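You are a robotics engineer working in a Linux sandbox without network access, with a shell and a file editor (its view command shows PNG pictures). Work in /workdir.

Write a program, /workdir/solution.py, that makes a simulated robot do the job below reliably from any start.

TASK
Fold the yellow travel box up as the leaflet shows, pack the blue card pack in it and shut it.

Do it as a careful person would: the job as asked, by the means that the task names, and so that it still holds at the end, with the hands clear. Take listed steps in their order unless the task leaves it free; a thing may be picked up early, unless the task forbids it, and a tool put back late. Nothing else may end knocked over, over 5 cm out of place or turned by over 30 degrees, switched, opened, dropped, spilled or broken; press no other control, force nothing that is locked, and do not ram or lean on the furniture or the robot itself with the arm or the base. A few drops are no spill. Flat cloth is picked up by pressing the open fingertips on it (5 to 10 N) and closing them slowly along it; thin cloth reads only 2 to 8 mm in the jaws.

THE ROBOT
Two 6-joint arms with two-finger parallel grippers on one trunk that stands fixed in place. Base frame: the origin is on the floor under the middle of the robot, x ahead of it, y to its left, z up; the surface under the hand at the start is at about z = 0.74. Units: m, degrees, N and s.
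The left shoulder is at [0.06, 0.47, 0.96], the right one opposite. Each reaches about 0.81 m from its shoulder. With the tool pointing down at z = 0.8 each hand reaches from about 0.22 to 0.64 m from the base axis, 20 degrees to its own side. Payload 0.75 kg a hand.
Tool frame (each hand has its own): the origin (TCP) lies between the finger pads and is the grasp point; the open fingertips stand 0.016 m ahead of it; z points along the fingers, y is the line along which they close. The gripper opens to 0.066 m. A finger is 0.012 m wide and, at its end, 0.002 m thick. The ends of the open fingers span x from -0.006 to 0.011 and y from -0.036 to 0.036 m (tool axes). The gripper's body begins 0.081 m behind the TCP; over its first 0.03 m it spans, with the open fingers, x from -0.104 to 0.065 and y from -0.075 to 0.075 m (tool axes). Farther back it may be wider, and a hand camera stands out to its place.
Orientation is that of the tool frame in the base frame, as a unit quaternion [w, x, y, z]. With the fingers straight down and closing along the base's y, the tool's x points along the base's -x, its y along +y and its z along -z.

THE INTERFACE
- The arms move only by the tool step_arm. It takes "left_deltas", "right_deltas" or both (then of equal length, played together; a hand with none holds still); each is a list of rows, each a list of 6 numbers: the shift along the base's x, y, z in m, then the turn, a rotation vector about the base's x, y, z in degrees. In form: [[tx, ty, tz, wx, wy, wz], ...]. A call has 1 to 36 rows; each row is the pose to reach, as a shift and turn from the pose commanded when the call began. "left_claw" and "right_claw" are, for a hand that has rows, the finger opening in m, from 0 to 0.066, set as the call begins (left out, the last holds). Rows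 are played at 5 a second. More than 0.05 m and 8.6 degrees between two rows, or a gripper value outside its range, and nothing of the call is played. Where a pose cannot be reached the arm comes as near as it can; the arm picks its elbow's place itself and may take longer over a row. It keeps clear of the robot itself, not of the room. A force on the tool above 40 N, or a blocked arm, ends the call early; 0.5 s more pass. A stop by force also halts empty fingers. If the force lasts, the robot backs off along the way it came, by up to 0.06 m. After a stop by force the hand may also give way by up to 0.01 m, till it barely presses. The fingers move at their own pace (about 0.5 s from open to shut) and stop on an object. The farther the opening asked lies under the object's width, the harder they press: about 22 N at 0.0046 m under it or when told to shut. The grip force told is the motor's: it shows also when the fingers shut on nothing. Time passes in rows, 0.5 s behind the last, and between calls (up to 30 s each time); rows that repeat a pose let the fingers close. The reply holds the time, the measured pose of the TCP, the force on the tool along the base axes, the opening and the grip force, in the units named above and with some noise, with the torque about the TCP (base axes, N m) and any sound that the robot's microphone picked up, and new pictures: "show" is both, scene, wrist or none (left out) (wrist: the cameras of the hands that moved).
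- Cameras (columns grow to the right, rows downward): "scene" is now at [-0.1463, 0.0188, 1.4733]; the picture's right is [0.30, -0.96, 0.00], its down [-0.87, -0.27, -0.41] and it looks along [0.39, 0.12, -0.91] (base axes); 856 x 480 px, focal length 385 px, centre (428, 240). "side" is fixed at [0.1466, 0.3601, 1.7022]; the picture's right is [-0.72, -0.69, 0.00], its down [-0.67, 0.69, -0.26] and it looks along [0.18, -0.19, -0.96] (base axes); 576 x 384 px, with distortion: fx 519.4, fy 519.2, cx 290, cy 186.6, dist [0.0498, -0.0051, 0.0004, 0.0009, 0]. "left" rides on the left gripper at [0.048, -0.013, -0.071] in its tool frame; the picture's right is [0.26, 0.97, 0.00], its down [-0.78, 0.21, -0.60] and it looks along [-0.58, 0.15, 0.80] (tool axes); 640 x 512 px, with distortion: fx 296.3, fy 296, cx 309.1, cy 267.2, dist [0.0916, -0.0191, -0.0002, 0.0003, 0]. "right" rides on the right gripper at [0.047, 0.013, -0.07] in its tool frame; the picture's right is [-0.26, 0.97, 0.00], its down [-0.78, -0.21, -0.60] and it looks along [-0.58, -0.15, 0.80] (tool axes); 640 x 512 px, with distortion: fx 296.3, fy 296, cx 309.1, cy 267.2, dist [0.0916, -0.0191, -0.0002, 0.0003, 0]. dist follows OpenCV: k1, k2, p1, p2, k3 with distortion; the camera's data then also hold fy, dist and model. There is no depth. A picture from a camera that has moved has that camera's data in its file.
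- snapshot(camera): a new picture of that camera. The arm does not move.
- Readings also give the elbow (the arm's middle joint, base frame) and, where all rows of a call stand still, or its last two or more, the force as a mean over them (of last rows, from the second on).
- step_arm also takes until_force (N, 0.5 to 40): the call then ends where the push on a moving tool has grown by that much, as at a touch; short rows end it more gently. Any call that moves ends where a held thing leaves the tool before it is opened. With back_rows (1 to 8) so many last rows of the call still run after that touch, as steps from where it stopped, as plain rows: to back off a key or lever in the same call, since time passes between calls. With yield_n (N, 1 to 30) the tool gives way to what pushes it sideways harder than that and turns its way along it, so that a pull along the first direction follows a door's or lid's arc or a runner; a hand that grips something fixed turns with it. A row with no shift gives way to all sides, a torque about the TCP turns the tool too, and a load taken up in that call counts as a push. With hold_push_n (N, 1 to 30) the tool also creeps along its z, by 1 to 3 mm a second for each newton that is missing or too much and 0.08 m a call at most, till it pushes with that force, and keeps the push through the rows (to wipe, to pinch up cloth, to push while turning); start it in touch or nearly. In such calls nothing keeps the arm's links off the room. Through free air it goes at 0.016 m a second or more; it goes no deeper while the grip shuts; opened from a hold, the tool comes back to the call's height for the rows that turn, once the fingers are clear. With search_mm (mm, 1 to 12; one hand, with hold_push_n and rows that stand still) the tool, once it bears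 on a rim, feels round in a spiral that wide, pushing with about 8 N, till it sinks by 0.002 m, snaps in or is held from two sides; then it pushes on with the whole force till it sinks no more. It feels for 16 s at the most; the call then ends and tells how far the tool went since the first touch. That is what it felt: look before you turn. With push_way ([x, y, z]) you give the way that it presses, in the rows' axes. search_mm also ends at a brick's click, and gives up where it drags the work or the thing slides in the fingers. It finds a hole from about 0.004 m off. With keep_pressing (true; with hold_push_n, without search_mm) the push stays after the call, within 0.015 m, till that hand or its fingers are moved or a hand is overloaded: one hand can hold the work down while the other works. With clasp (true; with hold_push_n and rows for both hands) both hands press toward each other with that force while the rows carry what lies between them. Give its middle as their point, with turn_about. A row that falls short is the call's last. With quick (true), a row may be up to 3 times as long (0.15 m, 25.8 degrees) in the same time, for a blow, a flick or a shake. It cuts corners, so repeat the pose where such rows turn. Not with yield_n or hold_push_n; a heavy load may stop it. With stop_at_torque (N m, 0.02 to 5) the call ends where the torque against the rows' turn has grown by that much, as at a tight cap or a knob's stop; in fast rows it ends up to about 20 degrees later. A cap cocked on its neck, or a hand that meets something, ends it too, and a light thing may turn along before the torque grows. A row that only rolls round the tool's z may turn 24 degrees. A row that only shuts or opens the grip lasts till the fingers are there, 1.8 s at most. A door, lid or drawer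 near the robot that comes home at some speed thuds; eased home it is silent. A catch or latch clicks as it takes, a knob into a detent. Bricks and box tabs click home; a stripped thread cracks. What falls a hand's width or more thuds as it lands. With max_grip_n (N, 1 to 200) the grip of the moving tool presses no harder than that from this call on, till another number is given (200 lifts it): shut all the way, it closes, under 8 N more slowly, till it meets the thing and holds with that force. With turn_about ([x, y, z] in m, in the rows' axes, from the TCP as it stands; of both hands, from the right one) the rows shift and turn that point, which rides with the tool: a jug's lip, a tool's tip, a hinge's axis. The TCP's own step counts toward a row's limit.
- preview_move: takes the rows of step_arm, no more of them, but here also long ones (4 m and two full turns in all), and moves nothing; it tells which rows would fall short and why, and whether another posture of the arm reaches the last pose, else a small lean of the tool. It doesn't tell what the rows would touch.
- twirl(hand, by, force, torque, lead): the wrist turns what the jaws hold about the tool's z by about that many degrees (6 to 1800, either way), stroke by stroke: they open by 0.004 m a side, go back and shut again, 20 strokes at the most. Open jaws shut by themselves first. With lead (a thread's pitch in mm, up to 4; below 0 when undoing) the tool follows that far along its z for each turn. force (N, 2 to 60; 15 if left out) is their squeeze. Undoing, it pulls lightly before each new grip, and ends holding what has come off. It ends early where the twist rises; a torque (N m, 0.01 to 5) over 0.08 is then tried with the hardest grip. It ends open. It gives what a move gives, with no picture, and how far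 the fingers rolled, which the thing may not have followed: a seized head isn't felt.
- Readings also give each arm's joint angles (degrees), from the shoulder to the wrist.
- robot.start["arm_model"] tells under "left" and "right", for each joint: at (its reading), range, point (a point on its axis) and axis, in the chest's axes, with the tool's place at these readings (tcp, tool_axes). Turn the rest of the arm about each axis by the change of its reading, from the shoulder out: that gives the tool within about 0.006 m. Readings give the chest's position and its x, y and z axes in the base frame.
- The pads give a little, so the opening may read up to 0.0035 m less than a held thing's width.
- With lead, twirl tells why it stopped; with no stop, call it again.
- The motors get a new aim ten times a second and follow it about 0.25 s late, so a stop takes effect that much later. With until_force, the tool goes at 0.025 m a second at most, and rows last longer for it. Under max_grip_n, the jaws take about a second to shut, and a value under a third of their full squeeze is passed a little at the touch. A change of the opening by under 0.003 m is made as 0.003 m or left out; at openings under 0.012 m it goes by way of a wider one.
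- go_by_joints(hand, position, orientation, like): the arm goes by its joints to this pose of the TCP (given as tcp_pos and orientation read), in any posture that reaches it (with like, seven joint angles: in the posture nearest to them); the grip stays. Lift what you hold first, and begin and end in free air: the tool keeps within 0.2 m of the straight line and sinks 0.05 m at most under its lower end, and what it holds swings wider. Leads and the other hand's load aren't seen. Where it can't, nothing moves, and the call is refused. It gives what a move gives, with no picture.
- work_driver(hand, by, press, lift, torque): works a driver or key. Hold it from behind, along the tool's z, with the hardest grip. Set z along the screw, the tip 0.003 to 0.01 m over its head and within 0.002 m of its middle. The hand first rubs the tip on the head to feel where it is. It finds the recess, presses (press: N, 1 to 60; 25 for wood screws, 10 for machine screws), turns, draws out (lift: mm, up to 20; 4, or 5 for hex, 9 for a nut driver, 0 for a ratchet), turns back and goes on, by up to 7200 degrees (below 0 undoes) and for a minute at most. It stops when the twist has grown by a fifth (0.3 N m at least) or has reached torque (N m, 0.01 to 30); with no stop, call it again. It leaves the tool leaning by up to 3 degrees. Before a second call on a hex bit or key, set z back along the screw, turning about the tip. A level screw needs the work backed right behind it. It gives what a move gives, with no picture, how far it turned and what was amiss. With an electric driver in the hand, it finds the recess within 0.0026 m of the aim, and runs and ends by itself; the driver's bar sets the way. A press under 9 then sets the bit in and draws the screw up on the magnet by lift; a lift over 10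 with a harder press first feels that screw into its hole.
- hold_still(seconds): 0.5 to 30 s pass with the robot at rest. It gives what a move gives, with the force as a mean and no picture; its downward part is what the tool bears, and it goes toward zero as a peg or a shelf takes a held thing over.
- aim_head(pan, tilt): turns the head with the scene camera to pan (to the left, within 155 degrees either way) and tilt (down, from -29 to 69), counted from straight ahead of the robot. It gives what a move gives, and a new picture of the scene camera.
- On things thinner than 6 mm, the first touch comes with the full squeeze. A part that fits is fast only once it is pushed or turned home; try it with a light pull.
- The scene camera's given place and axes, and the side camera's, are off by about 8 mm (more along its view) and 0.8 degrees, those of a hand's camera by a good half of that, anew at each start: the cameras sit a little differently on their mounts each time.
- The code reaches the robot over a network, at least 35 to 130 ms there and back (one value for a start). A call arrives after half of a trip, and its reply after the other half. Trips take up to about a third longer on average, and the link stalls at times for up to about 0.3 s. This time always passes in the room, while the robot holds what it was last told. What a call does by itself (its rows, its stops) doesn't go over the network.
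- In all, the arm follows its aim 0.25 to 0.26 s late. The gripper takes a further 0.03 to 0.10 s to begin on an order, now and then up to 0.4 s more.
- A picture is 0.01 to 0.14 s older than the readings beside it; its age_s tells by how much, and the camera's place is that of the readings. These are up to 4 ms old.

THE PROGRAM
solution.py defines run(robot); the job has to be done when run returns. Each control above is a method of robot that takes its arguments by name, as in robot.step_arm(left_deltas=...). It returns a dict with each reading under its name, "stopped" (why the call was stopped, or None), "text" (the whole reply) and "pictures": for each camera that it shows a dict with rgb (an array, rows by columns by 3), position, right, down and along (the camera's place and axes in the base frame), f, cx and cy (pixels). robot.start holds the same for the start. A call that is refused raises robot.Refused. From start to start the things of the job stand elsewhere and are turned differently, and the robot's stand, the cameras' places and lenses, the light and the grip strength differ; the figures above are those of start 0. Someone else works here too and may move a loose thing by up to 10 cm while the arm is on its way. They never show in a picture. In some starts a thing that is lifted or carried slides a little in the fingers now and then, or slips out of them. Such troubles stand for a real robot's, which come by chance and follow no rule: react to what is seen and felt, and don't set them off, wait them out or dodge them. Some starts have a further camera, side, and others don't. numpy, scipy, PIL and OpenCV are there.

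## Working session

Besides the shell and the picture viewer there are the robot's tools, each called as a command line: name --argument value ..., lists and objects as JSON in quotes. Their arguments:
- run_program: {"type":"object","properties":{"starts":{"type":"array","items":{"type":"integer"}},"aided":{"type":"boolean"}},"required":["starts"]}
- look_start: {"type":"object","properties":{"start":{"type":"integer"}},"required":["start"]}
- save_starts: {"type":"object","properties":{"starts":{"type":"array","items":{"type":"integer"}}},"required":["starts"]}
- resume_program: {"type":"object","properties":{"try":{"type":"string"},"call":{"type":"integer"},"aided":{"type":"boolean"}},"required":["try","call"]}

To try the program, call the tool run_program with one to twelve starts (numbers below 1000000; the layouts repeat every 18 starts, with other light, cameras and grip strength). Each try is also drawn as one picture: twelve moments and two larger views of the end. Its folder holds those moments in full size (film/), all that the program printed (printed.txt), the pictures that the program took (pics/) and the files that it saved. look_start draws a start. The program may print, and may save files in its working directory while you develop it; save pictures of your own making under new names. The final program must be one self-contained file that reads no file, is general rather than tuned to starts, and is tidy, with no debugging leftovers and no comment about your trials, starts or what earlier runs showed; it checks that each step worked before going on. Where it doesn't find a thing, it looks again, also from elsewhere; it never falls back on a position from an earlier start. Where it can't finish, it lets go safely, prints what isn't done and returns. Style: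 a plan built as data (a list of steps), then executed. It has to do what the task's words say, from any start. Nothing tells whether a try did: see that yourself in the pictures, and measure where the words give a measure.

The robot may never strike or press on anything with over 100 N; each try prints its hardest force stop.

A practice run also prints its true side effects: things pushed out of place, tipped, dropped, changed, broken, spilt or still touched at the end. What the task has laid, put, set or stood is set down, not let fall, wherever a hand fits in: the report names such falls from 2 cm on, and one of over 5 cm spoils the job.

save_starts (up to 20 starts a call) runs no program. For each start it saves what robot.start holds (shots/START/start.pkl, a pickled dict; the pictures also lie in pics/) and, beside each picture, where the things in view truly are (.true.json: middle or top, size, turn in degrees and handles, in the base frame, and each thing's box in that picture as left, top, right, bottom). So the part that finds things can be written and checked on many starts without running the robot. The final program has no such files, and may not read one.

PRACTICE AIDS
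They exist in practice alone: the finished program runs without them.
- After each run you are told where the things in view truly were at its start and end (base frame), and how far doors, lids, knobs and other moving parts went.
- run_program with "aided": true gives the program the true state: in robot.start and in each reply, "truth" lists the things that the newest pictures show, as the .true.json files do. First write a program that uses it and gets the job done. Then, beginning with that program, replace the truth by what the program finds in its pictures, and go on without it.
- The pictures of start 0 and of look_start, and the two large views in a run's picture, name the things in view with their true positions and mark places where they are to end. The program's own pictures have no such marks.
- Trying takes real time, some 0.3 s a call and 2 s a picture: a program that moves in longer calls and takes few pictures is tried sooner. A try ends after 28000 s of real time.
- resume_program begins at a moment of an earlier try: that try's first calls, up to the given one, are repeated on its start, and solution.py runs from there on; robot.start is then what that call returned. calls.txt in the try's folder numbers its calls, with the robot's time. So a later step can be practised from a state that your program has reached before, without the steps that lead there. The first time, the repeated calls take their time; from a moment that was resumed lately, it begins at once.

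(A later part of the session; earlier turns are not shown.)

```bash
cd /workdir && wc -l src/*.py && cat src/50_job.py
```

```text
  177 src/10_geometry.py
  119 src/20_box.py
  337 src/30_vision.py
   65 src/35_things.py
   56 src/38_room.py
  201 src/40_motion.py
  284 src/45_bench.py
  560 src/50_job.py
  100 src/60_plan.py
 1899 total


# ---------------------------------------------------------------- the job

NEAR_SPOT = np.array([0.335, 0.06])
WORK_SPOT = np.array([0.4, 0.03])
CLOSE_SPOT = np.array([0.358, 0.03])
PACK_SPOT = np.array([0.43, -0.29])


def grid(us, vs):
    return list(product(us, vs))


@dataclass
class Flap:
    """A flap to be lifted by an edge. The tables go by its crease's angle."""
    crease: str
    edge: tuple
    out: float
    way: float
    slide: float
    torque: float
    lean: dict
    back: dict
    squeeze: dict
    width: float = WIDE_OPEN

    def stop(self, angle, flip, lean=None, shift=(0, 0, 0), back=None):
        """The hand's pose and push with the edge swung up by an angle."""
        def table(values):
            return np.interp(angle, list(values), list(values.values()))

        panel, out = PANELS[self.crease], bearing(self.out)
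        swing = about(panel.pivot, panel.axis * angle * DEG)
        edge = np.array([*self.edge, 0]) * MM
        lean = (table(self.lean) if lean is None else lean) * DEG
        along, inside = -np.sin(lean) * out - np.cos(lean) * Z, swing.R @ Z
        outward = unit(np.cross(along, swing.R @ np.cross(Z, out)))
        face = along - 0.09 * outward
        face = unit(face - max(0, face @ inside) * inside)
        tip = swing(edge + shift) + (table(self.back) if back is None else back) * MM * face
        tip[2] = max(tip[2], -1 * MM)
        lever = np.linalg.norm(np.cross(panel.axis, edge - panel.pivot))
        push = self.torque / lever * min(1, 0.25 + angle / 16) * Z - table(self.squeeze) * out
        return hand_at(tip, pointing(along, flip * outward), flip, self.width), swing.R @ push


@dataclass
class Sweep:
    """A panel to be led round by the closed fingers. Spots (mm) and tilts (heading, lean, toward) go from flat to bent."""
    crease: str
    angle: float
    force: float
    spots: list
    tilts: list
    holds: list
    dwell: float = 15
    rest: float = 0.6

    def between(self, values, degrees):
        return np.array([np.interp(degrees, np.linspace(0, self.angle, len(values)), each) for each in np.transpose(values)])

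    def spot(self, degrees):
        return np.array([*self.between(self.spots, degrees), 0]) * MM

    def stop(self, belief, degrees, side, variant, push):
        """The pose in which the fingers just touch the panel at an angle, and their push."""
        heading, lean, toward = self.between(self.tilts, degrees) + variant
        poses = fold(belief.frame(), belief.angles() | {self.crease: degrees * DEG})
        pose = hand_at(poses[self.crease](self.spot(degrees)), belief.frame().R @ attitude(heading * side, lean, toward * side))
        normal, depth = poses[self.crease].R[:, 2], 0
        for name in (name for name in moved_by(self.crease) if poses[name].R[:, 2] @ normal > 0.7):
            local = (poses[name].inverse() @ pose)(CLOSED_FINGERS)
            depth = local[BLANK.label(local) == NAMES.index(name), 2].max(initial=depth)
        return Pose(pose.p - (depth + CARD / 2) * normal, pose.R), push * normal


@dataclass
class Twist:
    """A panel to be pinched at a spot (mm) and led through some sets of angles, the last of which it is to rest at."""
    panel: str
    spot: tuple
    slants: tuple
    path: list
    push: tuple
    holds: list
    dwell: float = 15

    def stops(self, belief, grip, first, last, push=0):
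        """The hand's poses from one set of angles to another."""
        angles = [belief.angles() | {name: angle * DEG for name, angle in each.items()} for each in (first, last)]
        count = 2 + int(max(abs(angles[1][name] - angles[0][name]) for name in CREASES) / (12 * DEG))
        return [(fold(belief.frame(), {name: np.interp(share, (0, 1), [each[name] for each in angles]) for name in CREASES})[self.panel] @ grip,
                 push * belief.frame().R @ self.push) for share in np.linspace(0, 1, count)]


class Folder(Bench):
    """The robot's skills with this box."""

    def recover(self, creases):
        """After a mishap: backs off, finds the box again, and measures the creases that were being worked."""
        self.withdraw()
        if not self.fit_box(self.picture("scene"), 5 * MM):
            self.locate_box(np.arange(-60, 61, 5))
        for crease in creases:
            self.measure("right" if crease.startswith("right") else "left", crease, self.belief.angle(crease)[0])
        if not self.packed:
            self.locate_pack("scene")

    def survey(self):
        for hand in HANDS:
            self.jump(hand, parking(hand))
        self.leaflet = find_leaflet(self.belief, self.locate_box(np.arange(-180, 180, 4)))
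        self.locate_pack("scene")
        self.calibrate_roughly()
        self.leaflet = find_leaflet(self.belief, self.picture("scene"))
        self.locate_pack("scene")

    def calibrate_roughly(self):
        for hand in HANDS:
            side, frame = SIDE[hand], self.belief.frame()
            spots = [hand_at(frame.p + [0.03, side * away, 0.15], attitude(-20 * side, lean, 100 * side))
                     for away, lean in ((0.05, 10), (0.1, 20), (0.15, 30), (0.2, 35))]
            room = Room(self.surroundings(), self.body(other(hand)))
            self.travel(hand, self.choose(hand, [(k * MM, [spot], spot) for k, spot in enumerate(spots)], WIDE_OPEN, room),
                        WIDE_OPEN, show="wrist")
            view = self.picture(hand)
            self.belief.fit(view, self.belief.finger_edges)
            if not self.fit_box(view, 0):
                raise Failed("the box is not where it was")
            self.park(hand)

    def calibrate(self):
        for hand in HANDS:
            side = SIDE[hand]
            for point, R in (((-10, 130, 70), attitude(-90 * side, 25, 80 * side)), ((40, 120, 60), attitude(0, 35, 80 * side)),
                             ((0, 130, 70), attitude(-170 * side, 10, 90 * side))):
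                self.travel(hand, self.belief.frame() @ hand_at(np.array(point) * [1, side, 1] * MM, R), WIDE_OPEN, show="wrist")
                self.look(hand, 0)

    def find_pack_below(self, hand, R):
        """Brings the hand over the pack and finds it closely."""
        for _ in range(3):
            self.travel(hand, hand_at(self.pack.p + 0.1 * Z, R), WIDE_OPEN, show="wrist")
            if self.locate_pack(hand):
                return
        raise Failed("the pack is never where it was")

    def clear_pack(self):
        """Slides the pack aside under the closed fingers."""
        hand, R = "right", attitude(30, 10, -90)
        self.find_pack_below(hand, R)
        start, end = (hand_at([*place[:2], TABLE_Z + 24 * MM], R) for place in (self.pack.p, PACK_SPOT))
        self.move({hand: [raised(start, 0.03), raised(start, 6 * MM)]}, grip={hand: 0})
        pull = 2 * unit(end.p - start.p) - 6 * Z
        self.move({hand: [(start, -6 * Z), (start, pull), (end, pull), (end, -4 * Z)]}, speed=0.06)
        self.move({hand: [raised(end, 0.01), raised(end, 0.07)]})
        self.move({hand: [raised(end, 0.09)]}, grip={hand: WIDE_OPEN}, pause=2, show="wrist")
        self.locate_pack(hand)

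    def pack_is_clear(self):
        return np.linalg.norm(self.pack.p[:2] - PACK_SPOT) < 0.04

    def reachable(self, spot):
        """The box's frame as near to a spot as the leaflet allows."""
        cloud = np.vstack([pose(PANEL_CLOUDS[name]) for name, pose in fold(Pose(), self.belief.angles()).items()])
        limit = self.leaflet[np.abs(self.leaflet[:, 1] - spot[1]) < 0.12, 0].min(initial=1) - (cloud @ [1, 0, -0.15]).max() - 0.017
        return Pose([min(spot[0], limit), spot[1], self.belief.frame().p[2]])

    def lies_at(self, spot, slack=1.0):
        shift, turned = self.belief.frame().gap(self.reachable(spot))
        return shift < slack * 15 * MM and turned < slack * 5 * DEG

    def drag_box(self, spot):
        """Slides the box to a spot, square to the robot, under the closed fingers of both hands."""
        def spots(hand):
            if self.belief.angle(hand + " outer")[0] < 5:
                return [(0, 150, 1), (0, 115, 1), (140, 95, 1)][:3 if self.belief.angle("back")[0] < 5 else 2]
            return [(-10, 86.5, 48)] if self.belief.angle(hand + " top")[0] > 80 else [(-20, 55, 1), (0, 55, 1)]

        self.let_go()
        self.park("right")
        frame, goal, grips = self.belief.frame(), self.reachable(spot), {}
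        frames = [frame.toward(goal, share) for share in (0, 0.5, 1)]
        clouds = [self.surroundings()] + [box_cloud(each, self.belief.angles()) for each in frames]
        for hand in HANDS:
            ways = []
            for (k, (u, v, w)), (cost, R) in product(enumerate(spots(hand)), pressing_attitudes(hand)):
                grip = hand_at(np.array([u, v * SIDE[hand], w]) * MM, R)
                ways.append((cost + k * 2 * MM, [each @ grip for each in frames], grip))
            grips[hand] = self.choose(hand, ways, 0, Room(*clouds))
            clouds += self.sweep(hand, [raised(frame @ grips[hand], 0.04)] + [each @ grips[hand] for each in frames], 0)
            self.travel(hand, raised(frame @ grips[hand], 0.04), 0, show="wrist")
            self.look(hand)
        frame = self.belief.frame()
        frames = [frame.toward(goal, share) for share in np.linspace(0, 1, 5)]
        self.move({hand: [raised(frame @ grip, 5 * MM), (frame @ grip, -6 * Z)] for hand, grip in grips.items()}, speed=0.04)
        paths = {}
        for hand, grip in grips.items():
            pull = 2 * unit((goal @ grip).p - (frame @ grip).p) - 6 * Z
            paths[hand] = [(each @ grip, pull) for each in frames] + [(goal @ grip, -6 * Z)]
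        self.move(paths, speed=0.05, spin=15)
        self.move({hand: [raised(self.aim(hand), 4 * MM), raised(self.aim(hand), 0.07)] for hand in HANDS}, show="wrist")
        self.belief.place(*goal.p[:2], 0, 10 * MM, 4 * DEG)
        for hand in HANDS:
            self.look(hand, 0)

    def plan_lift(self, hand, flap, angles, holds, leans=()):
        """Picks the way round for the hand, and has the other hand hold the box clear of its path."""
        frame, ways = self.belief.frame(), []
        for flip in (1, -1):
            stops = [flap.stop(0, flip, lean) for lean in leans] + [flap.stop(angle, flip) for angle in angles]
            poses = [frame @ pose for pose, _ in stops]
            ways.append((0.2 * (poses[0].R[:, 0] @ (frame(np.mean(holds, 0) @ [X, Y] * MM) - poses[0].p) < 0) * 0.02, poses, (flip, poses)))
        flip, poses = self.choose(hand, ways, flap.width, Room(self.surroundings(), self.box(but=moved_by(flap.crease))))
        self.hold(other(hand), holds, (flap.edge, flap.out) if leans else None, self.sweep(hand, poses, flap.width),
                  *[self.box({flap.crease: angle}) for angle in angles])
        return flip

    def swing_up(self, hand, flap, flip, first, last, dwell):
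        """Swings a flap up from one angle to another, holds it there a while and lets it spring back."""
        for a, b in zip((first, 30, 90), (30, 90, last)):
            if a < min(b, last):
                self.move({hand: [self.on_box(*flap.stop(each, flip)) for each in np.linspace(max(a, first), min(b, last), 7)]}, speed=0.03, spin=20)
        self.take(self.robot.hold_still(seconds=dwell))
        self.belief.expect(flap.crease, 0.5 * last, 6)
        self.move({hand: [self.on_box(flap.stop(each, flip)[0]) for each in np.linspace(last, max(5, 0.5 * last - 12), 6)]}, speed=0.06)
        self.move({hand: [drawn_back(self.aim(hand), 0.04)]}, show="wrist")
        self.measure(hand, flap.crease, (0.48 + 0.006 * dwell) * last)

    def raise_flap(self, hand, flap, angle, holds, dwell):
        """Reaches under a flap that already stands off the table, and swings it up."""
        first = max(4, self.belief.angle(flap.crease)[0] - 10)
        flip = self.plan_lift(hand, flap, np.linspace(first, angle, 6), holds)
        outside = flap.stop(first, flip, shift=16 * MM * bearing(flap.out))[0]
        self.travel(hand, self.belief.frame() @ raised(outside, 20 * MM), flap.width, show="wrist")
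        self.look(hand)
        self.move({hand: [self.on_box(outside), self.on_box(flap.stop(first, flip)[0])]}, speed=0.04)
        self.swing_up(hand, flap, flip, first, angle, dwell)

    def scoop(self, hand, flap, angle, holds):
        """Works a fingertip under the edge of a flat flap and bends it up a little."""
        flip = self.plan_lift(hand, flap, np.linspace(0, angle, 4), holds, leans=[5])
        out = bearing(flap.out)
        along = np.cross(Z, out) * np.sign(flap.slide)
        start = -abs(flap.slide)

        def stop(lean, way, away, height, push=0, down=0, drag=0):
            pose = flap.stop(0, flip, lean, (way * along + away * out + (height - 1) * Z) * MM, 0)[0]
            return self.on_box(pose, drag * along - push * out - down * Z)

        def felt(lean):
            tip = [TIP_X, flip * flap.width / 2, TIP_Z]
            miss = self.belief.frame().R.T @ (self.tool(hand)(tip) - stop(lean, 0, 0, 0)[0](tip)) / MM
            return miss @ along, miss @ out, miss[2]

        self.travel(hand, stop(5, start, 10, 25)[0], flap.width, show="wrist")
        self.look(hand)
        lean = flap.lean[0]
        for rise in (4, 6, 8):
            self.move({hand: [stop(5, start, 6, 8)]})
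            self.move({hand: [stop(5, start, 5, 0, 0, 4), stop(5, start, 0, 0, 6.5, 4)]}, speed=0.02)
            way, away, table = felt(5)
            self.move({hand: [stop(5, way, away, table, 4, 1), stop(5, way, away, table + rise, 4, -0.5)]}, speed=0.008)
            self.move({hand: [stop(5, way, away + 1, table + rise - 1), stop(5, way, away + 7, table + rise)]}, speed=0.012)
            self.move({hand: [stop(10, start, away + 5, table, 0, 4), stop(10, start, away, table, 6, 4)]}, speed=0.02)
            self.move({hand: [stop(12, start * 0.8, away, table, 5, 3, 4), stop(lean, 0, away - 4, table, 5, 2, 4)]}, speed=0.015, spin=15)
            if felt(lean)[1] < away - 2.2:
                break
            self.move({hand: [stop(lean, 0, away + 3, table + 1), stop(lean, 0, away + 8, table + 8)]}, speed=0.03)
        else:
            raise Failed("the fingertip did not get under the card")
        self.belief.expect(flap.crease, 4, 4)
        self.look(hand)
        self.swing_up(hand, flap, flip, 8, angle, 2)

    def sweep_round(self, hand, sweep):
        """Leads a panel round its crease with the closed fingers on its outer face, holds it there and lets it go."""
        name, angle, now = sweep.crease, sweep.angle + 3 * self.attempt, self.belief.angle(sweep.crease)[0]
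        margin = 10 * MM / np.linalg.norm(np.cross(PANELS[name].axis, sweep.spot(0) - PANELS[name].pivot)) / DEG

        def stops(a, b, variant, push=0):
            angles = np.linspace(a, b, 2 + int(abs(b - a) / 10))
< truncated lines 296-320 >
...twist.spot[0], twist.spot[1] * side, 0]) * MM, pointing(bearing(-side * (90 + slant)), flip * Z))
            poses = [pose for a, b in zip([{}] + twist.path, twist.path[:-1]) for pose, _ in twist.stops(self.belief, grip, a, b)]
            ways.append((k * MM, [drawn_back(poses[0], 0.07)] + poses, (grip, poses)))
        grip, poses = self.choose(hand, ways, 0.04, Room(self.surroundings(), self.box(but=moved_by("lid"))))
        if twist.holds:
            self.hold(other(hand), twist.holds, None, self.sweep(hand, poses, 0.04), *[self.box(each) for each in twist.path])
        else:
            self.let_go()
            self.park(other(hand))
        self.travel(hand, drawn_back(poses[0], 0.075), 0.05, show="wrist")
        self.look(hand)
        self.move({hand: twist.stops(self.belief, grip, {}, {})[:1]}, speed=0.06)
        self.move({hand: [self.aim(hand)]}, grip={hand: 0}, pause=4)
        self.move({hand: [stop for a, b in zip([{}] + twist.path, twist.path[:-1]) for stop in twist.stops(self.belief, grip, a, b, 1)]}, speed=0.05)
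        self.take(self.robot.hold_still(seconds=twist.dwell))
        self.move({hand: twist.stops(self.belief, grip, bent, rest, 0.5)}, speed=0.05)
        self.move({hand: [self.aim(hand)]}, grip={hand: 0.04}, pause=3)
        for name, angle in rest.items():
            self.belief.expect(name, angle, 6)
        self.move({hand: [drawn_back(self.aim(hand), 0.075)]}, show="wrist")
        self.measure(hand, *list(rest.items())[-1])

    def roll_wall(self, hand, holds):
        """Rolls a side wall's inner panel over the ears with one finger, and squeezes it home against the other."""
        side = SIDE[hand]

        def stop(v, w, lean, width, *push):
            R = turn(-12 * DEG * Y) @ attitude(0, lean, 90 * side)
            return self.on_box(hand_at(np.array([-32, v * side, w]) * MM, R, -side, width * MM), (0, push[0] * side, push[1]))

        def rising():
            first = np.clip(self.belief.angle(hand + " outer")[0] - 6, 16, 65)
            rows = [(90.6 + 97.4 * np.cos(a), 97.4 * np.sin(a) - 17, 30, 50, -1.2 * np.sin(a), 1.2 * np.cos(a))
                    for a in np.linspace(first, 80, 6) * DEG]
            return [(rows[0][0] + 14, *rows[0][1:4], 0, 0)] + rows + ROLL_OVER

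        poses = [stop(*row)[0] for row in rising() + FOLD_DOWN]
        self.hold(other(hand), holds, ((-32, 90 * side), 90), self.sweep(hand, poses, 0.05))
        self.travel(hand, drawn_back(poses[0], 0.06), 0.05, show="wrist")
        self.look(hand)
        self.move({hand: [stop(*rising()[0])]})
        self.move({hand: [stop(*row) for row in rising()]}, speed=0.04)
        for before, row in zip(ROLL_OVER[-1:] + FOLD_DOWN, FOLD_DOWN):
            self.move({hand: [stop(*row)]}, speed=0.03, spin=15, grip={hand: before[3] * MM}, pause=1)
        self.clicks = 0
        self.grip(hand, 0, 7, max_grip_n=8)
        self.let_go()
        for squeeze in (200, 8):
            self.grip(hand, 0, 4, max_grip_n=squeeze)
        for height, push in ((17, 8), (16, 14), (14, 18), (12, 20)):
            if not self.tabs_clicked():
                self.move({hand: [stop(85, height, 0, 6, 0, -push)]}, speed=0.02, pause=2)
        self.move({hand: [(self.tool(hand), -2 * Z)]}, speed=0.02)
        self.move({hand: [self.aim(hand)]}, grip={hand: 0.03}, pause=3, max_grip_n=200)
        self.move({hand: [drawn_back(self.aim(hand), 0.075)]}, show="wrist")
        for name in ("top", "inner", "front ear", "back ear"):
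            self.belief.expect(f"{hand} {name}", 90, 2)
        self.measure(hand, hand + " outer", 90)

    def seat_wall(self, hand):
        """Presses a rolled wall's top down, so that its tabs go home."""
        spot = np.array([-5, 86.5 * SIDE[hand], 48]) * MM
        ways = [(cost, [self.belief.frame() @ hand_at(spot, R)], hand_at(spot, R)) for cost, R in pressing_attitudes(hand)
                if abs(R[0, 1]) > 0.9 and abs(R[1, 2]) < 0.1]
        pose = self.choose(hand, ways, 0, Room(self.surroundings(), self.box(), arm=[self.body(other(hand))]))
        self.travel(hand, self.belief.frame() @ raised(pose, 0.04), 0, show="wrist")
        self.look(hand)
        self.move({hand: [self.on_box(raised(pose, 6 * MM))]})
        self.move({hand: [self.on_box(pose, -(9 + 3.5 * self.attempt) * Z)]}, speed=0.02, pause=2)
        self.move({hand: [self.on_box(raised(pose, 2 * MM)), self.on_box(raised(pose, 0.04))]}, show="wrist")
        self.look(hand)

    def tabs_clicked(self):
        return self.clicks >= 2

    def load_pack(self):
        """Lifts the pack over the side wall, sets it down on the box's floor and sees that it lies there."""
        hand = "right"
        self.let_go()
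        self.park(other(hand))
        self.find_pack_below(hand, attitude(0, 8, 180))
        goal, ways = Pose([-2 * MM, 0, CARD / 2]), []
        for heading, lean in product((0, 180), (8, 13, 18, 21)):
            grip = hand_at(np.array([-12, 0, 6]) * MM, attitude(heading, lean, 180))
            ways.append((lean * 0.2 * MM, [self.pack @ grip, self.belief.frame() @ goal @ grip], grip))
        grip = self.choose(hand, ways, WIDE_OPEN, Room(self.box(), self.leaflet, ROBOT_PLATE), 3 * MM)
        self.travel(hand, raised(self.pack @ grip, 0.05), WIDE_OPEN, show="wrist")
        if not self.locate_pack(hand):
            raise Failed("the pack has been moved")
        self.move({hand: [self.pack @ grip]}, speed=0.06)
        self.grip(hand, 0, 5)
        try:
            self.carry(hand, grip, goal)
        finally:
            self.carrying = False
            self.grip(hand, WIDE_OPEN)
        self.move({hand: [drawn_back(self.aim(hand), 0.08)]}, show="wrist")
        self.look(hand)
        self.locate_pack(hand)

    def carry(self, hand, grip, goal):
        if not 0.045 < self.arms[hand].width < 0.06:
            raise Failed("the fingers have missed the pack")
        self.carrying = True
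        self.move({hand: [raised(self.aim(hand), 0.015)]}, speed=0.05)
        beside = Pose([0, -0.15, 0])
        self.move({hand: [self.on_box(raised(beside @ grip, 0.015)), self.on_box(raised(beside @ grip, 0.062)),
                          self.on_box(raised(goal @ grip, 0.062)), self.on_box(raised(goal @ grip, 0.012))]}, show="wrist")
        self.fit_box(self.picture(hand))
        self.carrying = False
        self.move({hand: [self.on_box(goal @ grip, -3 * Z)]}, speed=0.03)

    def pack_is_in(self):
        u, v, _ = self.belief.frame().inverse()(self.pack.p)
        self.packed = -14 * MM < u < 20 * MM and abs(v) < 50 * MM
        return self.packed

    def squeeze_wing(self, hand, holds, gap=21):
        """Slides the open fingers over the lid's edge, so that one tips the wing in, and squeezes the wing toward the lid."""
        side, ways = SIDE[hand], []

        def stop(way, v, ahead, push=0):
            slant, flip = way
            lid = self.belief.poses()["lid"]
            grip = hand_at(np.array([175, v * side, ahead]) * MM, pointing(bearing(-side * (90 + slant)), flip * Z))
            return lid @ grip, lid.R @ (-side * push * Y)

        path = [(118, 4), (100, 5, 0.5), (90, 11, 2), (80, 13, 3.5), (62, 13, 3), (46, 13, 1)]
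        for way in product((15, 5, 25), (1, -1)):
            poses = [stop(way, *row)[0] for row in [(170, 4)] + path]
            ways.append((abs(way[0] - 15) * 0.1 * MM, poses, (way, poses)))
        way, poses = self.choose(hand, ways, 0.05, Room(self.surroundings(), self.box(but=moved_by("lid"))))
        self.hold(other(hand), holds, None, self.sweep(hand, poses, 0.05), self.box({hand + " wing": 150}))
        self.travel(hand, poses[0], 0.032, show="wrist")
        self.look(hand)
        self.move({hand: [stop(way, *path[0])]})
        for part in (path[:3], path[3:5], path[5:]):
            self.move({hand: [stop(way, *row) for row in part]}, speed=0.03)
        self.move({hand: [stop(way, 46, gap / 2)]}, grip={hand: gap * MM}, pause=3)
        self.take(self.robot.hold_still(seconds=15))
        self.move({hand: [stop(way, 46, 20)]}, grip={hand: 0.056}, speed=0.03, pause=1)
        self.belief.expect(hand + " wing", 86, 6)
        self.move({hand: [stop(way, 150, 20)]}, show="wrist")
        self.measure(hand, hand + " wing", 86)

    def tuck_in(self, hand):
        """With the other hand behind the box, two fingers astride the lid's front edge lead the tuck flap in and press the lid shut."""
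        back, side, width, reach = other(hand), SIDE[hand], 42 * MM, 31 * MM
        self.let_go()

        def stop(way, lid, tuck, force=0, opening=width, shift=(0, 0, 0)):
            flip, aside = way
            poses = fold(Pose(), {"back": 90 * DEG, "lid": lid * DEG, "tuck": tuck * DEG})
            behind = np.sqrt(width ** 2 - (reach * np.sin(tuck * DEG)) ** 2) - reach * np.cos(tuck * DEG)
            front = poses["tuck"]([0.2127 + reach, -10 * MM * side, -CARD / 2])
            rear = poses["lid"]([0.2127 - behind, -10 * MM * side, -CARD / 2 - 1 * MM])
            lean = max(0, np.arcsin(unit(rear - front)[2]) / DEG)
            pose = hand_at(front + np.array(shift) * MM, turn(-side * aside * DEG * X) @ attitude(flip * 90, lean, 180), flip, width)
            pose = pose @ Pose([0, flip * (opening - width) / 2, 0])
            return self.on_box(pose, force * poses["tuck"].R[:, 2] + 1.5 * poses["lid"].R[:, 2] * (force > 0))

        def pressing(lid, lean, opening=width, force=2):
            flip, aside = way
            rear = fold(Pose(), {"back": 90 * DEG, "lid": lid * DEG})["lid"]([0.175, -10 * MM * side, -CARD / 2])
            R = turn(-side * aside * DEG * X) @ attitude(flip * 90, lean, 180)
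            return self.on_box(hand_at(rear, R, -flip, opening), -force * Z)

        lid, tuck = self.belief.angle("lid")[0], self.belief.angle("tuck")[0]
        path = [(lid, tuck, 0, width, (-3, 0, 14)), (lid, tuck, 0), (lid + 5, tuck + 15, 1), (50, 82, 3), (57, 96, 3), (61, 104, 3), (64, 106, 3), (71, 104, 3)]
        ways = []
        for way in product((1, -1), (10, 20, 0)):
            poses = [stop(way, *row)[0] for row in path]
            ways.append((abs(way[1] - 10) * 0.1 * MM, poses, (way, poses)))
        way, poses = self.choose(hand, ways, WIDE_OPEN, Room(self.surroundings(), self.box(but=moved_by("lid"))))
        ways = []
        for heading, lean, toward in product((-40, -20, 60, -120), (35, 45), (50, 65)):
            pose = hand_at(np.array([60.5, -10 * side, 36]) * MM, attitude(-heading * side, lean, -toward * side))
            ways.append((0, [self.belief.frame() @ pose], pose))
        brace = self.choose(back, ways, 0, Room(self.surroundings(), self.box(), arm=self.sweep(hand, poses, width)))
        self.park(hand)
        self.travel(back, self.belief.frame() @ Pose(brace.p + [0.015, 0, 0.015], brace.R), 0, show="wrist")
        self.look(back)
        self.move({back: [self.on_box(brace)]}, speed=0.04)
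        self.travel(hand, raised(poses[0], 0.03), width, show="wrist")
        self.look(hand)
        self.move({hand: [stop(way, *row) for row in path[:2]]}, speed=0.04)
        more = {each: np.zeros(3) for each in HANDS}
        for part in (path[2:4], path[4:5], path[5:6], path[6:7], path[6:7], path[7:]):
            stops = [stop(way, *row) for row in part]
            self.move({hand: [(pose, push + more[hand]) for pose, push in stops],
                       back: [(self.on_box(brace)[0], more[back] - 0.7 * push * [1, 1, 0]) for _, push in stops]}, speed=0.03)
            for each in HANDS:
                more[each] = more[each] + 0.7 * self.arms[each].lacking()
        self.move({hand: [pressing(72, 18), pressing(74, 8)], back: [self.on_box(brace)]}, speed=0.03)
        self.move({hand: [pressing(74, 8, WIDE_OPEN)]}, grip={hand: WIDE_OPEN}, speed=0.03, pause=1)
        self.move({hand: [pressing(82, 8, WIDE_OPEN), pressing(90, 8, WIDE_OPEN, 6)]}, speed=0.02, pause=3)
        self.take(self.robot.hold_still(seconds=15))
        self.move({hand: [raised(self.aim(hand), 0.004), raised(self.aim(hand), 0.07)],
                   back: [self.on_box(Pose(brace.p + [0.008, 0, 0.004], brace.R)), self.on_box(Pose(brace.p + [0.015, 0, 0.04], brace.R))]},
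                  speed=0.05, show="wrist")
        self.belief.expect("tuck", 90, 4)
        self.measure(hand, "lid", 89)


WING = Flap("left wing", (165, 120.5), 90, 90, 22, 0.08, lean={0: 35}, back={0: 5, 15: 8}, squeeze={10: 3, 30: 1.5})
BACK = Flap("back", (165, 120.5), 90, 0, 22, 0.19, lean={0: 40, 15: 45}, back={0: 12, 30: 15, 70: 18}, squeeze={15: 1.5, 60: 0})
FRONT = Flap("front", (-102, 40), 180, 180, 22, 0.19, lean={0: 28, 40: 25}, back={0: 5, 15: 7, 80: 11},
             squeeze={5: 3, 25: 1.5, 50: 0})


BACK_OVER = Sweep("back", 158, 2, [(180, 70), (180, 70), (130, 68)], [(160, 58, 105), (160, 55, 72), (168, 50, 66)],
                  grid((-30, 0), (-115, -130, -160)), rest=0.57)


BACK_HALF = Sweep("back", 118, 2, [(180, 70), (180, 70), (160, 69)], [(160, 58, 105), (160, 56, 80), (164, 52, 69)],
                  grid((-30, 0), (-115, -130, -160)), rest=0.57)
FRONT_NUDGE = Sweep("front", 96, 3, [(-92, 50)] * 2, [(-80, 25, 120)] * 2,
                    grid((-30, -15, 0, 15), (20, 0, -25, -45, -65, -115, -140)), 1, 0.92)


def lid_back(angle):
    return Twist("lid", (122, 64), (35, 25, 45), [{"back": 92, "lid": 0}, {"back": 92, "lid": -angle}, {"back": 91, "lid": -0.55 * angle}],
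                 (-4, 0, 0), grid((-35, -20, -5), (45, 25, 0, -25, -45)), 5)


FLOOR_FRONT = grid((-35, -20), (60, 45, -45, -60))
TUCK = Twist("tuck", (236, 60), (28, 22), [{"tuck": 92}, {"tuck": 48}], (0, 0, 0), FLOOR_FRONT, 1)


LID_DOWN = Twist("tuck", (236, 60), (18, 12, 25), [{"lid": 52}, {"lid": 28}], (0, 0, -4), [], 10)


def wing(hand):
    return Twist(hand + " wing", (175, 103), (42, 45, 38), [{hand + " wing": 85}, {hand + " wing": 45}], (0, 0, 0), FLOOR_FRONT, 5)


def ear(hand, wall):
    side, way = SIDE[hand], {"front": -1, "back": 1}[wall]
    tilts = {"front": [(-25, 46, 104), (0, 48, 108), (20, 45, 85)], "back": [(-50, 45, 78), (-40, 45, 90), (5, 47, 110)]}[wall]
    return Sweep(f"{hand} {wall} ear", 148, 1.2, [(way * u, side * v) for u, v in ((64, 130), (74, 129), (68, 129))], tilts,
                 grid((-30, -15, 0, 15), -side * np.array([-20, 0, 25, 45, 65])))


def side_flap(hand):
    side = SIDE[hand]
    return Flap(hand + " outer", (-8, 187.5 * side), 90 * side, 90, -16 * side, 0.13, lean={0: 30, 75: 30, 115: 45},
                back={0: 6, 35: 9, 80: 14, 115: 20}, squeeze={10: 3, 30: 2, 60: 0}, width=0.056)


# The inner fingertip's way in rolling a side wall over: v, w (mm), lean, opening (mm), push along v and w (N).
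ROLL_OVER = [(92, 82, 30, 50, -2.5, 0), (73, 79, 30, 50, -2.5, -1.5), (61, 68, 30, 50, -1.5, -2.5), (57, 59, 30, 50, 0, -3)]
FOLD_DOWN = [(54, 49, 22, 42, 0, -3), (55, 39, 13, 38, 0, -3), (60, 29, 9, 32, 0, -2.5), (67, 22, 6, 25, 0, -2), (76, 18, 3, 16, 0, -1), (85, 17, 0, 6, 0, 0)]
```

```bash
cd /workdir && sed -n 270,305p src/50_job.py; cat src/60_plan.py
```

```text
                break
            self.move({hand: [stop(lean, 0, away + 3, table + 1), stop(lean, 0, away + 8, table + 8)]}, speed=0.03)
        else:
            raise Failed("the fingertip did not get under the card")
        self.belief.expect(flap.crease, 4, 4)
        self.look(hand)
        self.swing_up(hand, flap, flip, 8, angle, 2)

    def sweep_round(self, hand, sweep):
        """Leads a panel round its crease with the closed fingers on its outer face, holds it there and lets it go."""
        name, angle, now = sweep.crease, sweep.angle + 3 * self.attempt, self.belief.angle(sweep.crease)[0]
        margin = 10 * MM / np.linalg.norm(np.cross(PANELS[name].axis, sweep.spot(0) - PANELS[name].pivot)) / DEG

        def stops(a, b, variant, push=0):
            angles = np.linspace(a, b, 2 + int(abs(b - a) / 10))
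            return [sweep.stop(self.belief, each, SIDE[hand], variant, push) for each in angles]

        ways = []
        for variant in product((0, -20, 20), (0, -6, 6), (0, -12, 12)):
            poses = [pose for pose, _ in stops(now - margin, angle, variant)][::-2][::-1]
            ways.append((np.abs(variant) @ [0.1, 0.3, 0.2] * MM, poses, (variant, poses)))
        variant, poses = self.choose(hand, ways, 0, Room(self.surroundings(), self.box(but=moved_by(name))), 3 * MM, True)
        self.hold(other(hand), sweep.holds, None, self.sweep(hand, poses, 0),
                  *[self.box({name: each}) for each in np.linspace(now, angle, 6)])
        self.travel(hand, drawn_back(stops(now - margin, now, variant)[0][0], 0.06), 0, show="wrist")
        self.look(hand)
        self.move({hand: stops(now - margin, now, variant)[:1]})
        self.move({hand: stops(now, angle, variant, sweep.force)}, speed=0.05)
        self.take(self.robot.hold_still(seconds=sweep.dwell))
        self.belief.expect(name, sweep.rest * angle, 6)
        self.move({hand: stops(angle, (sweep.rest - 0.05) * angle - margin, variant)}, speed=0.06)
        self.move({hand: [drawn_back(self.aim(hand), 0.06)]}, show="wrist")
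        self.measure(hand, name, sweep.rest * angle)

    def twist(self, hand, twist):
        """Pinches a panel from its side, bends it by the wrist, holds it there and lets it go."""


# ---------------------------------------------------------------- the plan

@dataclass
class Step:
    """An action with its arguments, done with the box near a spot. It is repeated until its goal is met:
    either ranges for some creases' angles, or a test. A step that is `optional` may fall short of it."""
    name: str
    action: str
    arguments: tuple = ()
    goal: object = None
    spot: object = None
    tries: int = 4
    optional: bool = False

    def met(self, folder):
        return self.goal(folder) if callable(self.goal) else self.goal is not None and folder.meets(self.goal)


def move_box(name, spot):
    return Step(name, "drag_box", (spot,), lambda folder: folder.lies_at(spot))


def side_wall(hand, lid):
    holds = grid((-20, -10, 0, 15), -SIDE[hand] * np.array([0, 20, 30, 40]))
    return [
        Step("set the front wall upright", "sweep_round", ("left", FRONT_NUDGE), {"front": (86, 100)}, WORK_SPOT, 3, True),
        Step("lean the lid back", "twist", (other(hand), lid_back(lid)), {"lid": (-45, -0.3 * lid), "back": (86, 96)}, WORK_SPOT, 3, True),
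        Step(f"raise the {hand} outer wall", "scoop", (hand, side_flap(hand), 70, holds), {hand + " outer": (22, 100)}, WORK_SPOT, 6),
        Step(f"fold the {hand} inner wall over the ears", "roll_wall", (hand, holds), {hand + " outer": (84, 96), hand + " top": (80, 100)}),
        Step(f"click the {hand} wall's tabs home", "seat_wall", (hand,), Folder.tabs_clicked, None, 3, True),
    ]


PLAN = [
    Step("find the blank, the pack and the leaflet", "survey"),
    Step("slide the pack out of the way", "clear_pack", (), Folder.pack_is_clear),
    move_box("square the blank up", NEAR_SPOT),
    Step("match the hands to their cameras", "calibrate"),
    Step("tip a wing up as a handle", "scoop", ("left", WING, 30, grid((135, 155, 175), (20, 0, -25, -50))),
         {"left wing": (7, 90)}, NEAR_SPOT, 6),
    Step("raise the back wall", "raise_flap", ("left", BACK, 100, grid((-40, -20, 0), (0, -20, -40)), 5), {"back": (28, 100)}, NEAR_SPOT),
    move_box("slide the box out", WORK_SPOT),
    Step("raise the back wall clear of the leaflet", "sweep_round", ("left", BACK_HALF),
         lambda folder: folder.reachable(WORK_SPOT).p[0] > WORK_SPOT[0] - 0.012),
    move_box("slide the box out", WORK_SPOT),
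    Step("raise the front wall", "scoop", ("left", FRONT, 60, grid((-15, 5, 25), (40, 20, 0, -20, -40))), {"front": (18, 100)}, WORK_SPOT, 6),
    Step("crease the front wall", "raise_flap", ("left", FRONT, 153, grid((5, 20, 35), (0, -25, -45, -65)), 15), {"front": (78, 100)}, WORK_SPOT),
    Step("crease the back wall", "sweep_round", ("left", BACK_OVER), {"back": (80, 100)}, WORK_SPOT),
    *[Step(f"fold the {hand} {wall} ear in", "sweep_round", (hand, ear(hand, wall)), {f"{hand} {wall} ear": (74, 110)}, WORK_SPOT)
      for hand in HANDS for wall in ("front", "back")],
    *side_wall("right", 16),
    *side_wall("left", 45),
    Step("put the pack in the box", "load_pack", (), Folder.pack_is_in, WORK_SPOT),
    move_box("draw the box nearer", CLOSE_SPOT),
    Step("crease the tuck flap", "twist", ("right", TUCK), {"tuck": (35, 75)}),
    *[Step(f"bend the {hand} wing in", "twist", (hand, wing(hand)), {hand + " wing": (30, 110)}) for hand in ("right", "left")],
    *[Step(f"crease the {hand} wing", "squeeze_wing", (hand, FLOOR_FRONT), {hand + " wing": (78, 110)}) for hand in HANDS],
    Step("lower the lid with the wings inside", "twist", ("right", LID_DOWN), {"lid": (20, 100)}, CLOSE_SPOT),
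    Step("tuck the flap in and shut the lid", "tuck_in", ("right",), {"lid": (85, 100)}, CLOSE_SPOT),
]


def achieve(folder, step):
    """Does one step. After a mishap it backs off, finds the things again and tries once more."""
    mishap = False
    for folder.attempt in range(step.tries):
        try:
            if mishap:
                folder.recover(step.goal if isinstance(step.goal, dict) else ())
            mishap = False
            if step.met(folder):
                return
            if step.spot is not None and not folder.lies_at(step.spot, 1.7):
                folder.drag_box(step.spot)
            getattr(folder, step.action)(*step.arguments)
            if step.goal is None or step.met(folder):
                return
        except (Failed, folder.robot.Refused) as trouble:
            print(f"Trying to {step.name}: {trouble}.")
            mishap = True
    if not step.optional:
        raise Failed(f"the robot could not {step.name}")
    if mishap:
        folder.recover(())


def run(robot):
    folder, left = Folder(robot), list(PLAN)
    try:
        while left:
            achieve(folder, left[0])
            del left[0]
    except (Failed, robot.Refused) as trouble:
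        print(f"Stopped, as {trouble}. Not done: {'; '.join(step.name for step in left)}.")
    try:
        folder.withdraw()
    except (Failed, robot.Refused) as trouble:
        print(f"The hands could not be parked: {trouble}.")
```

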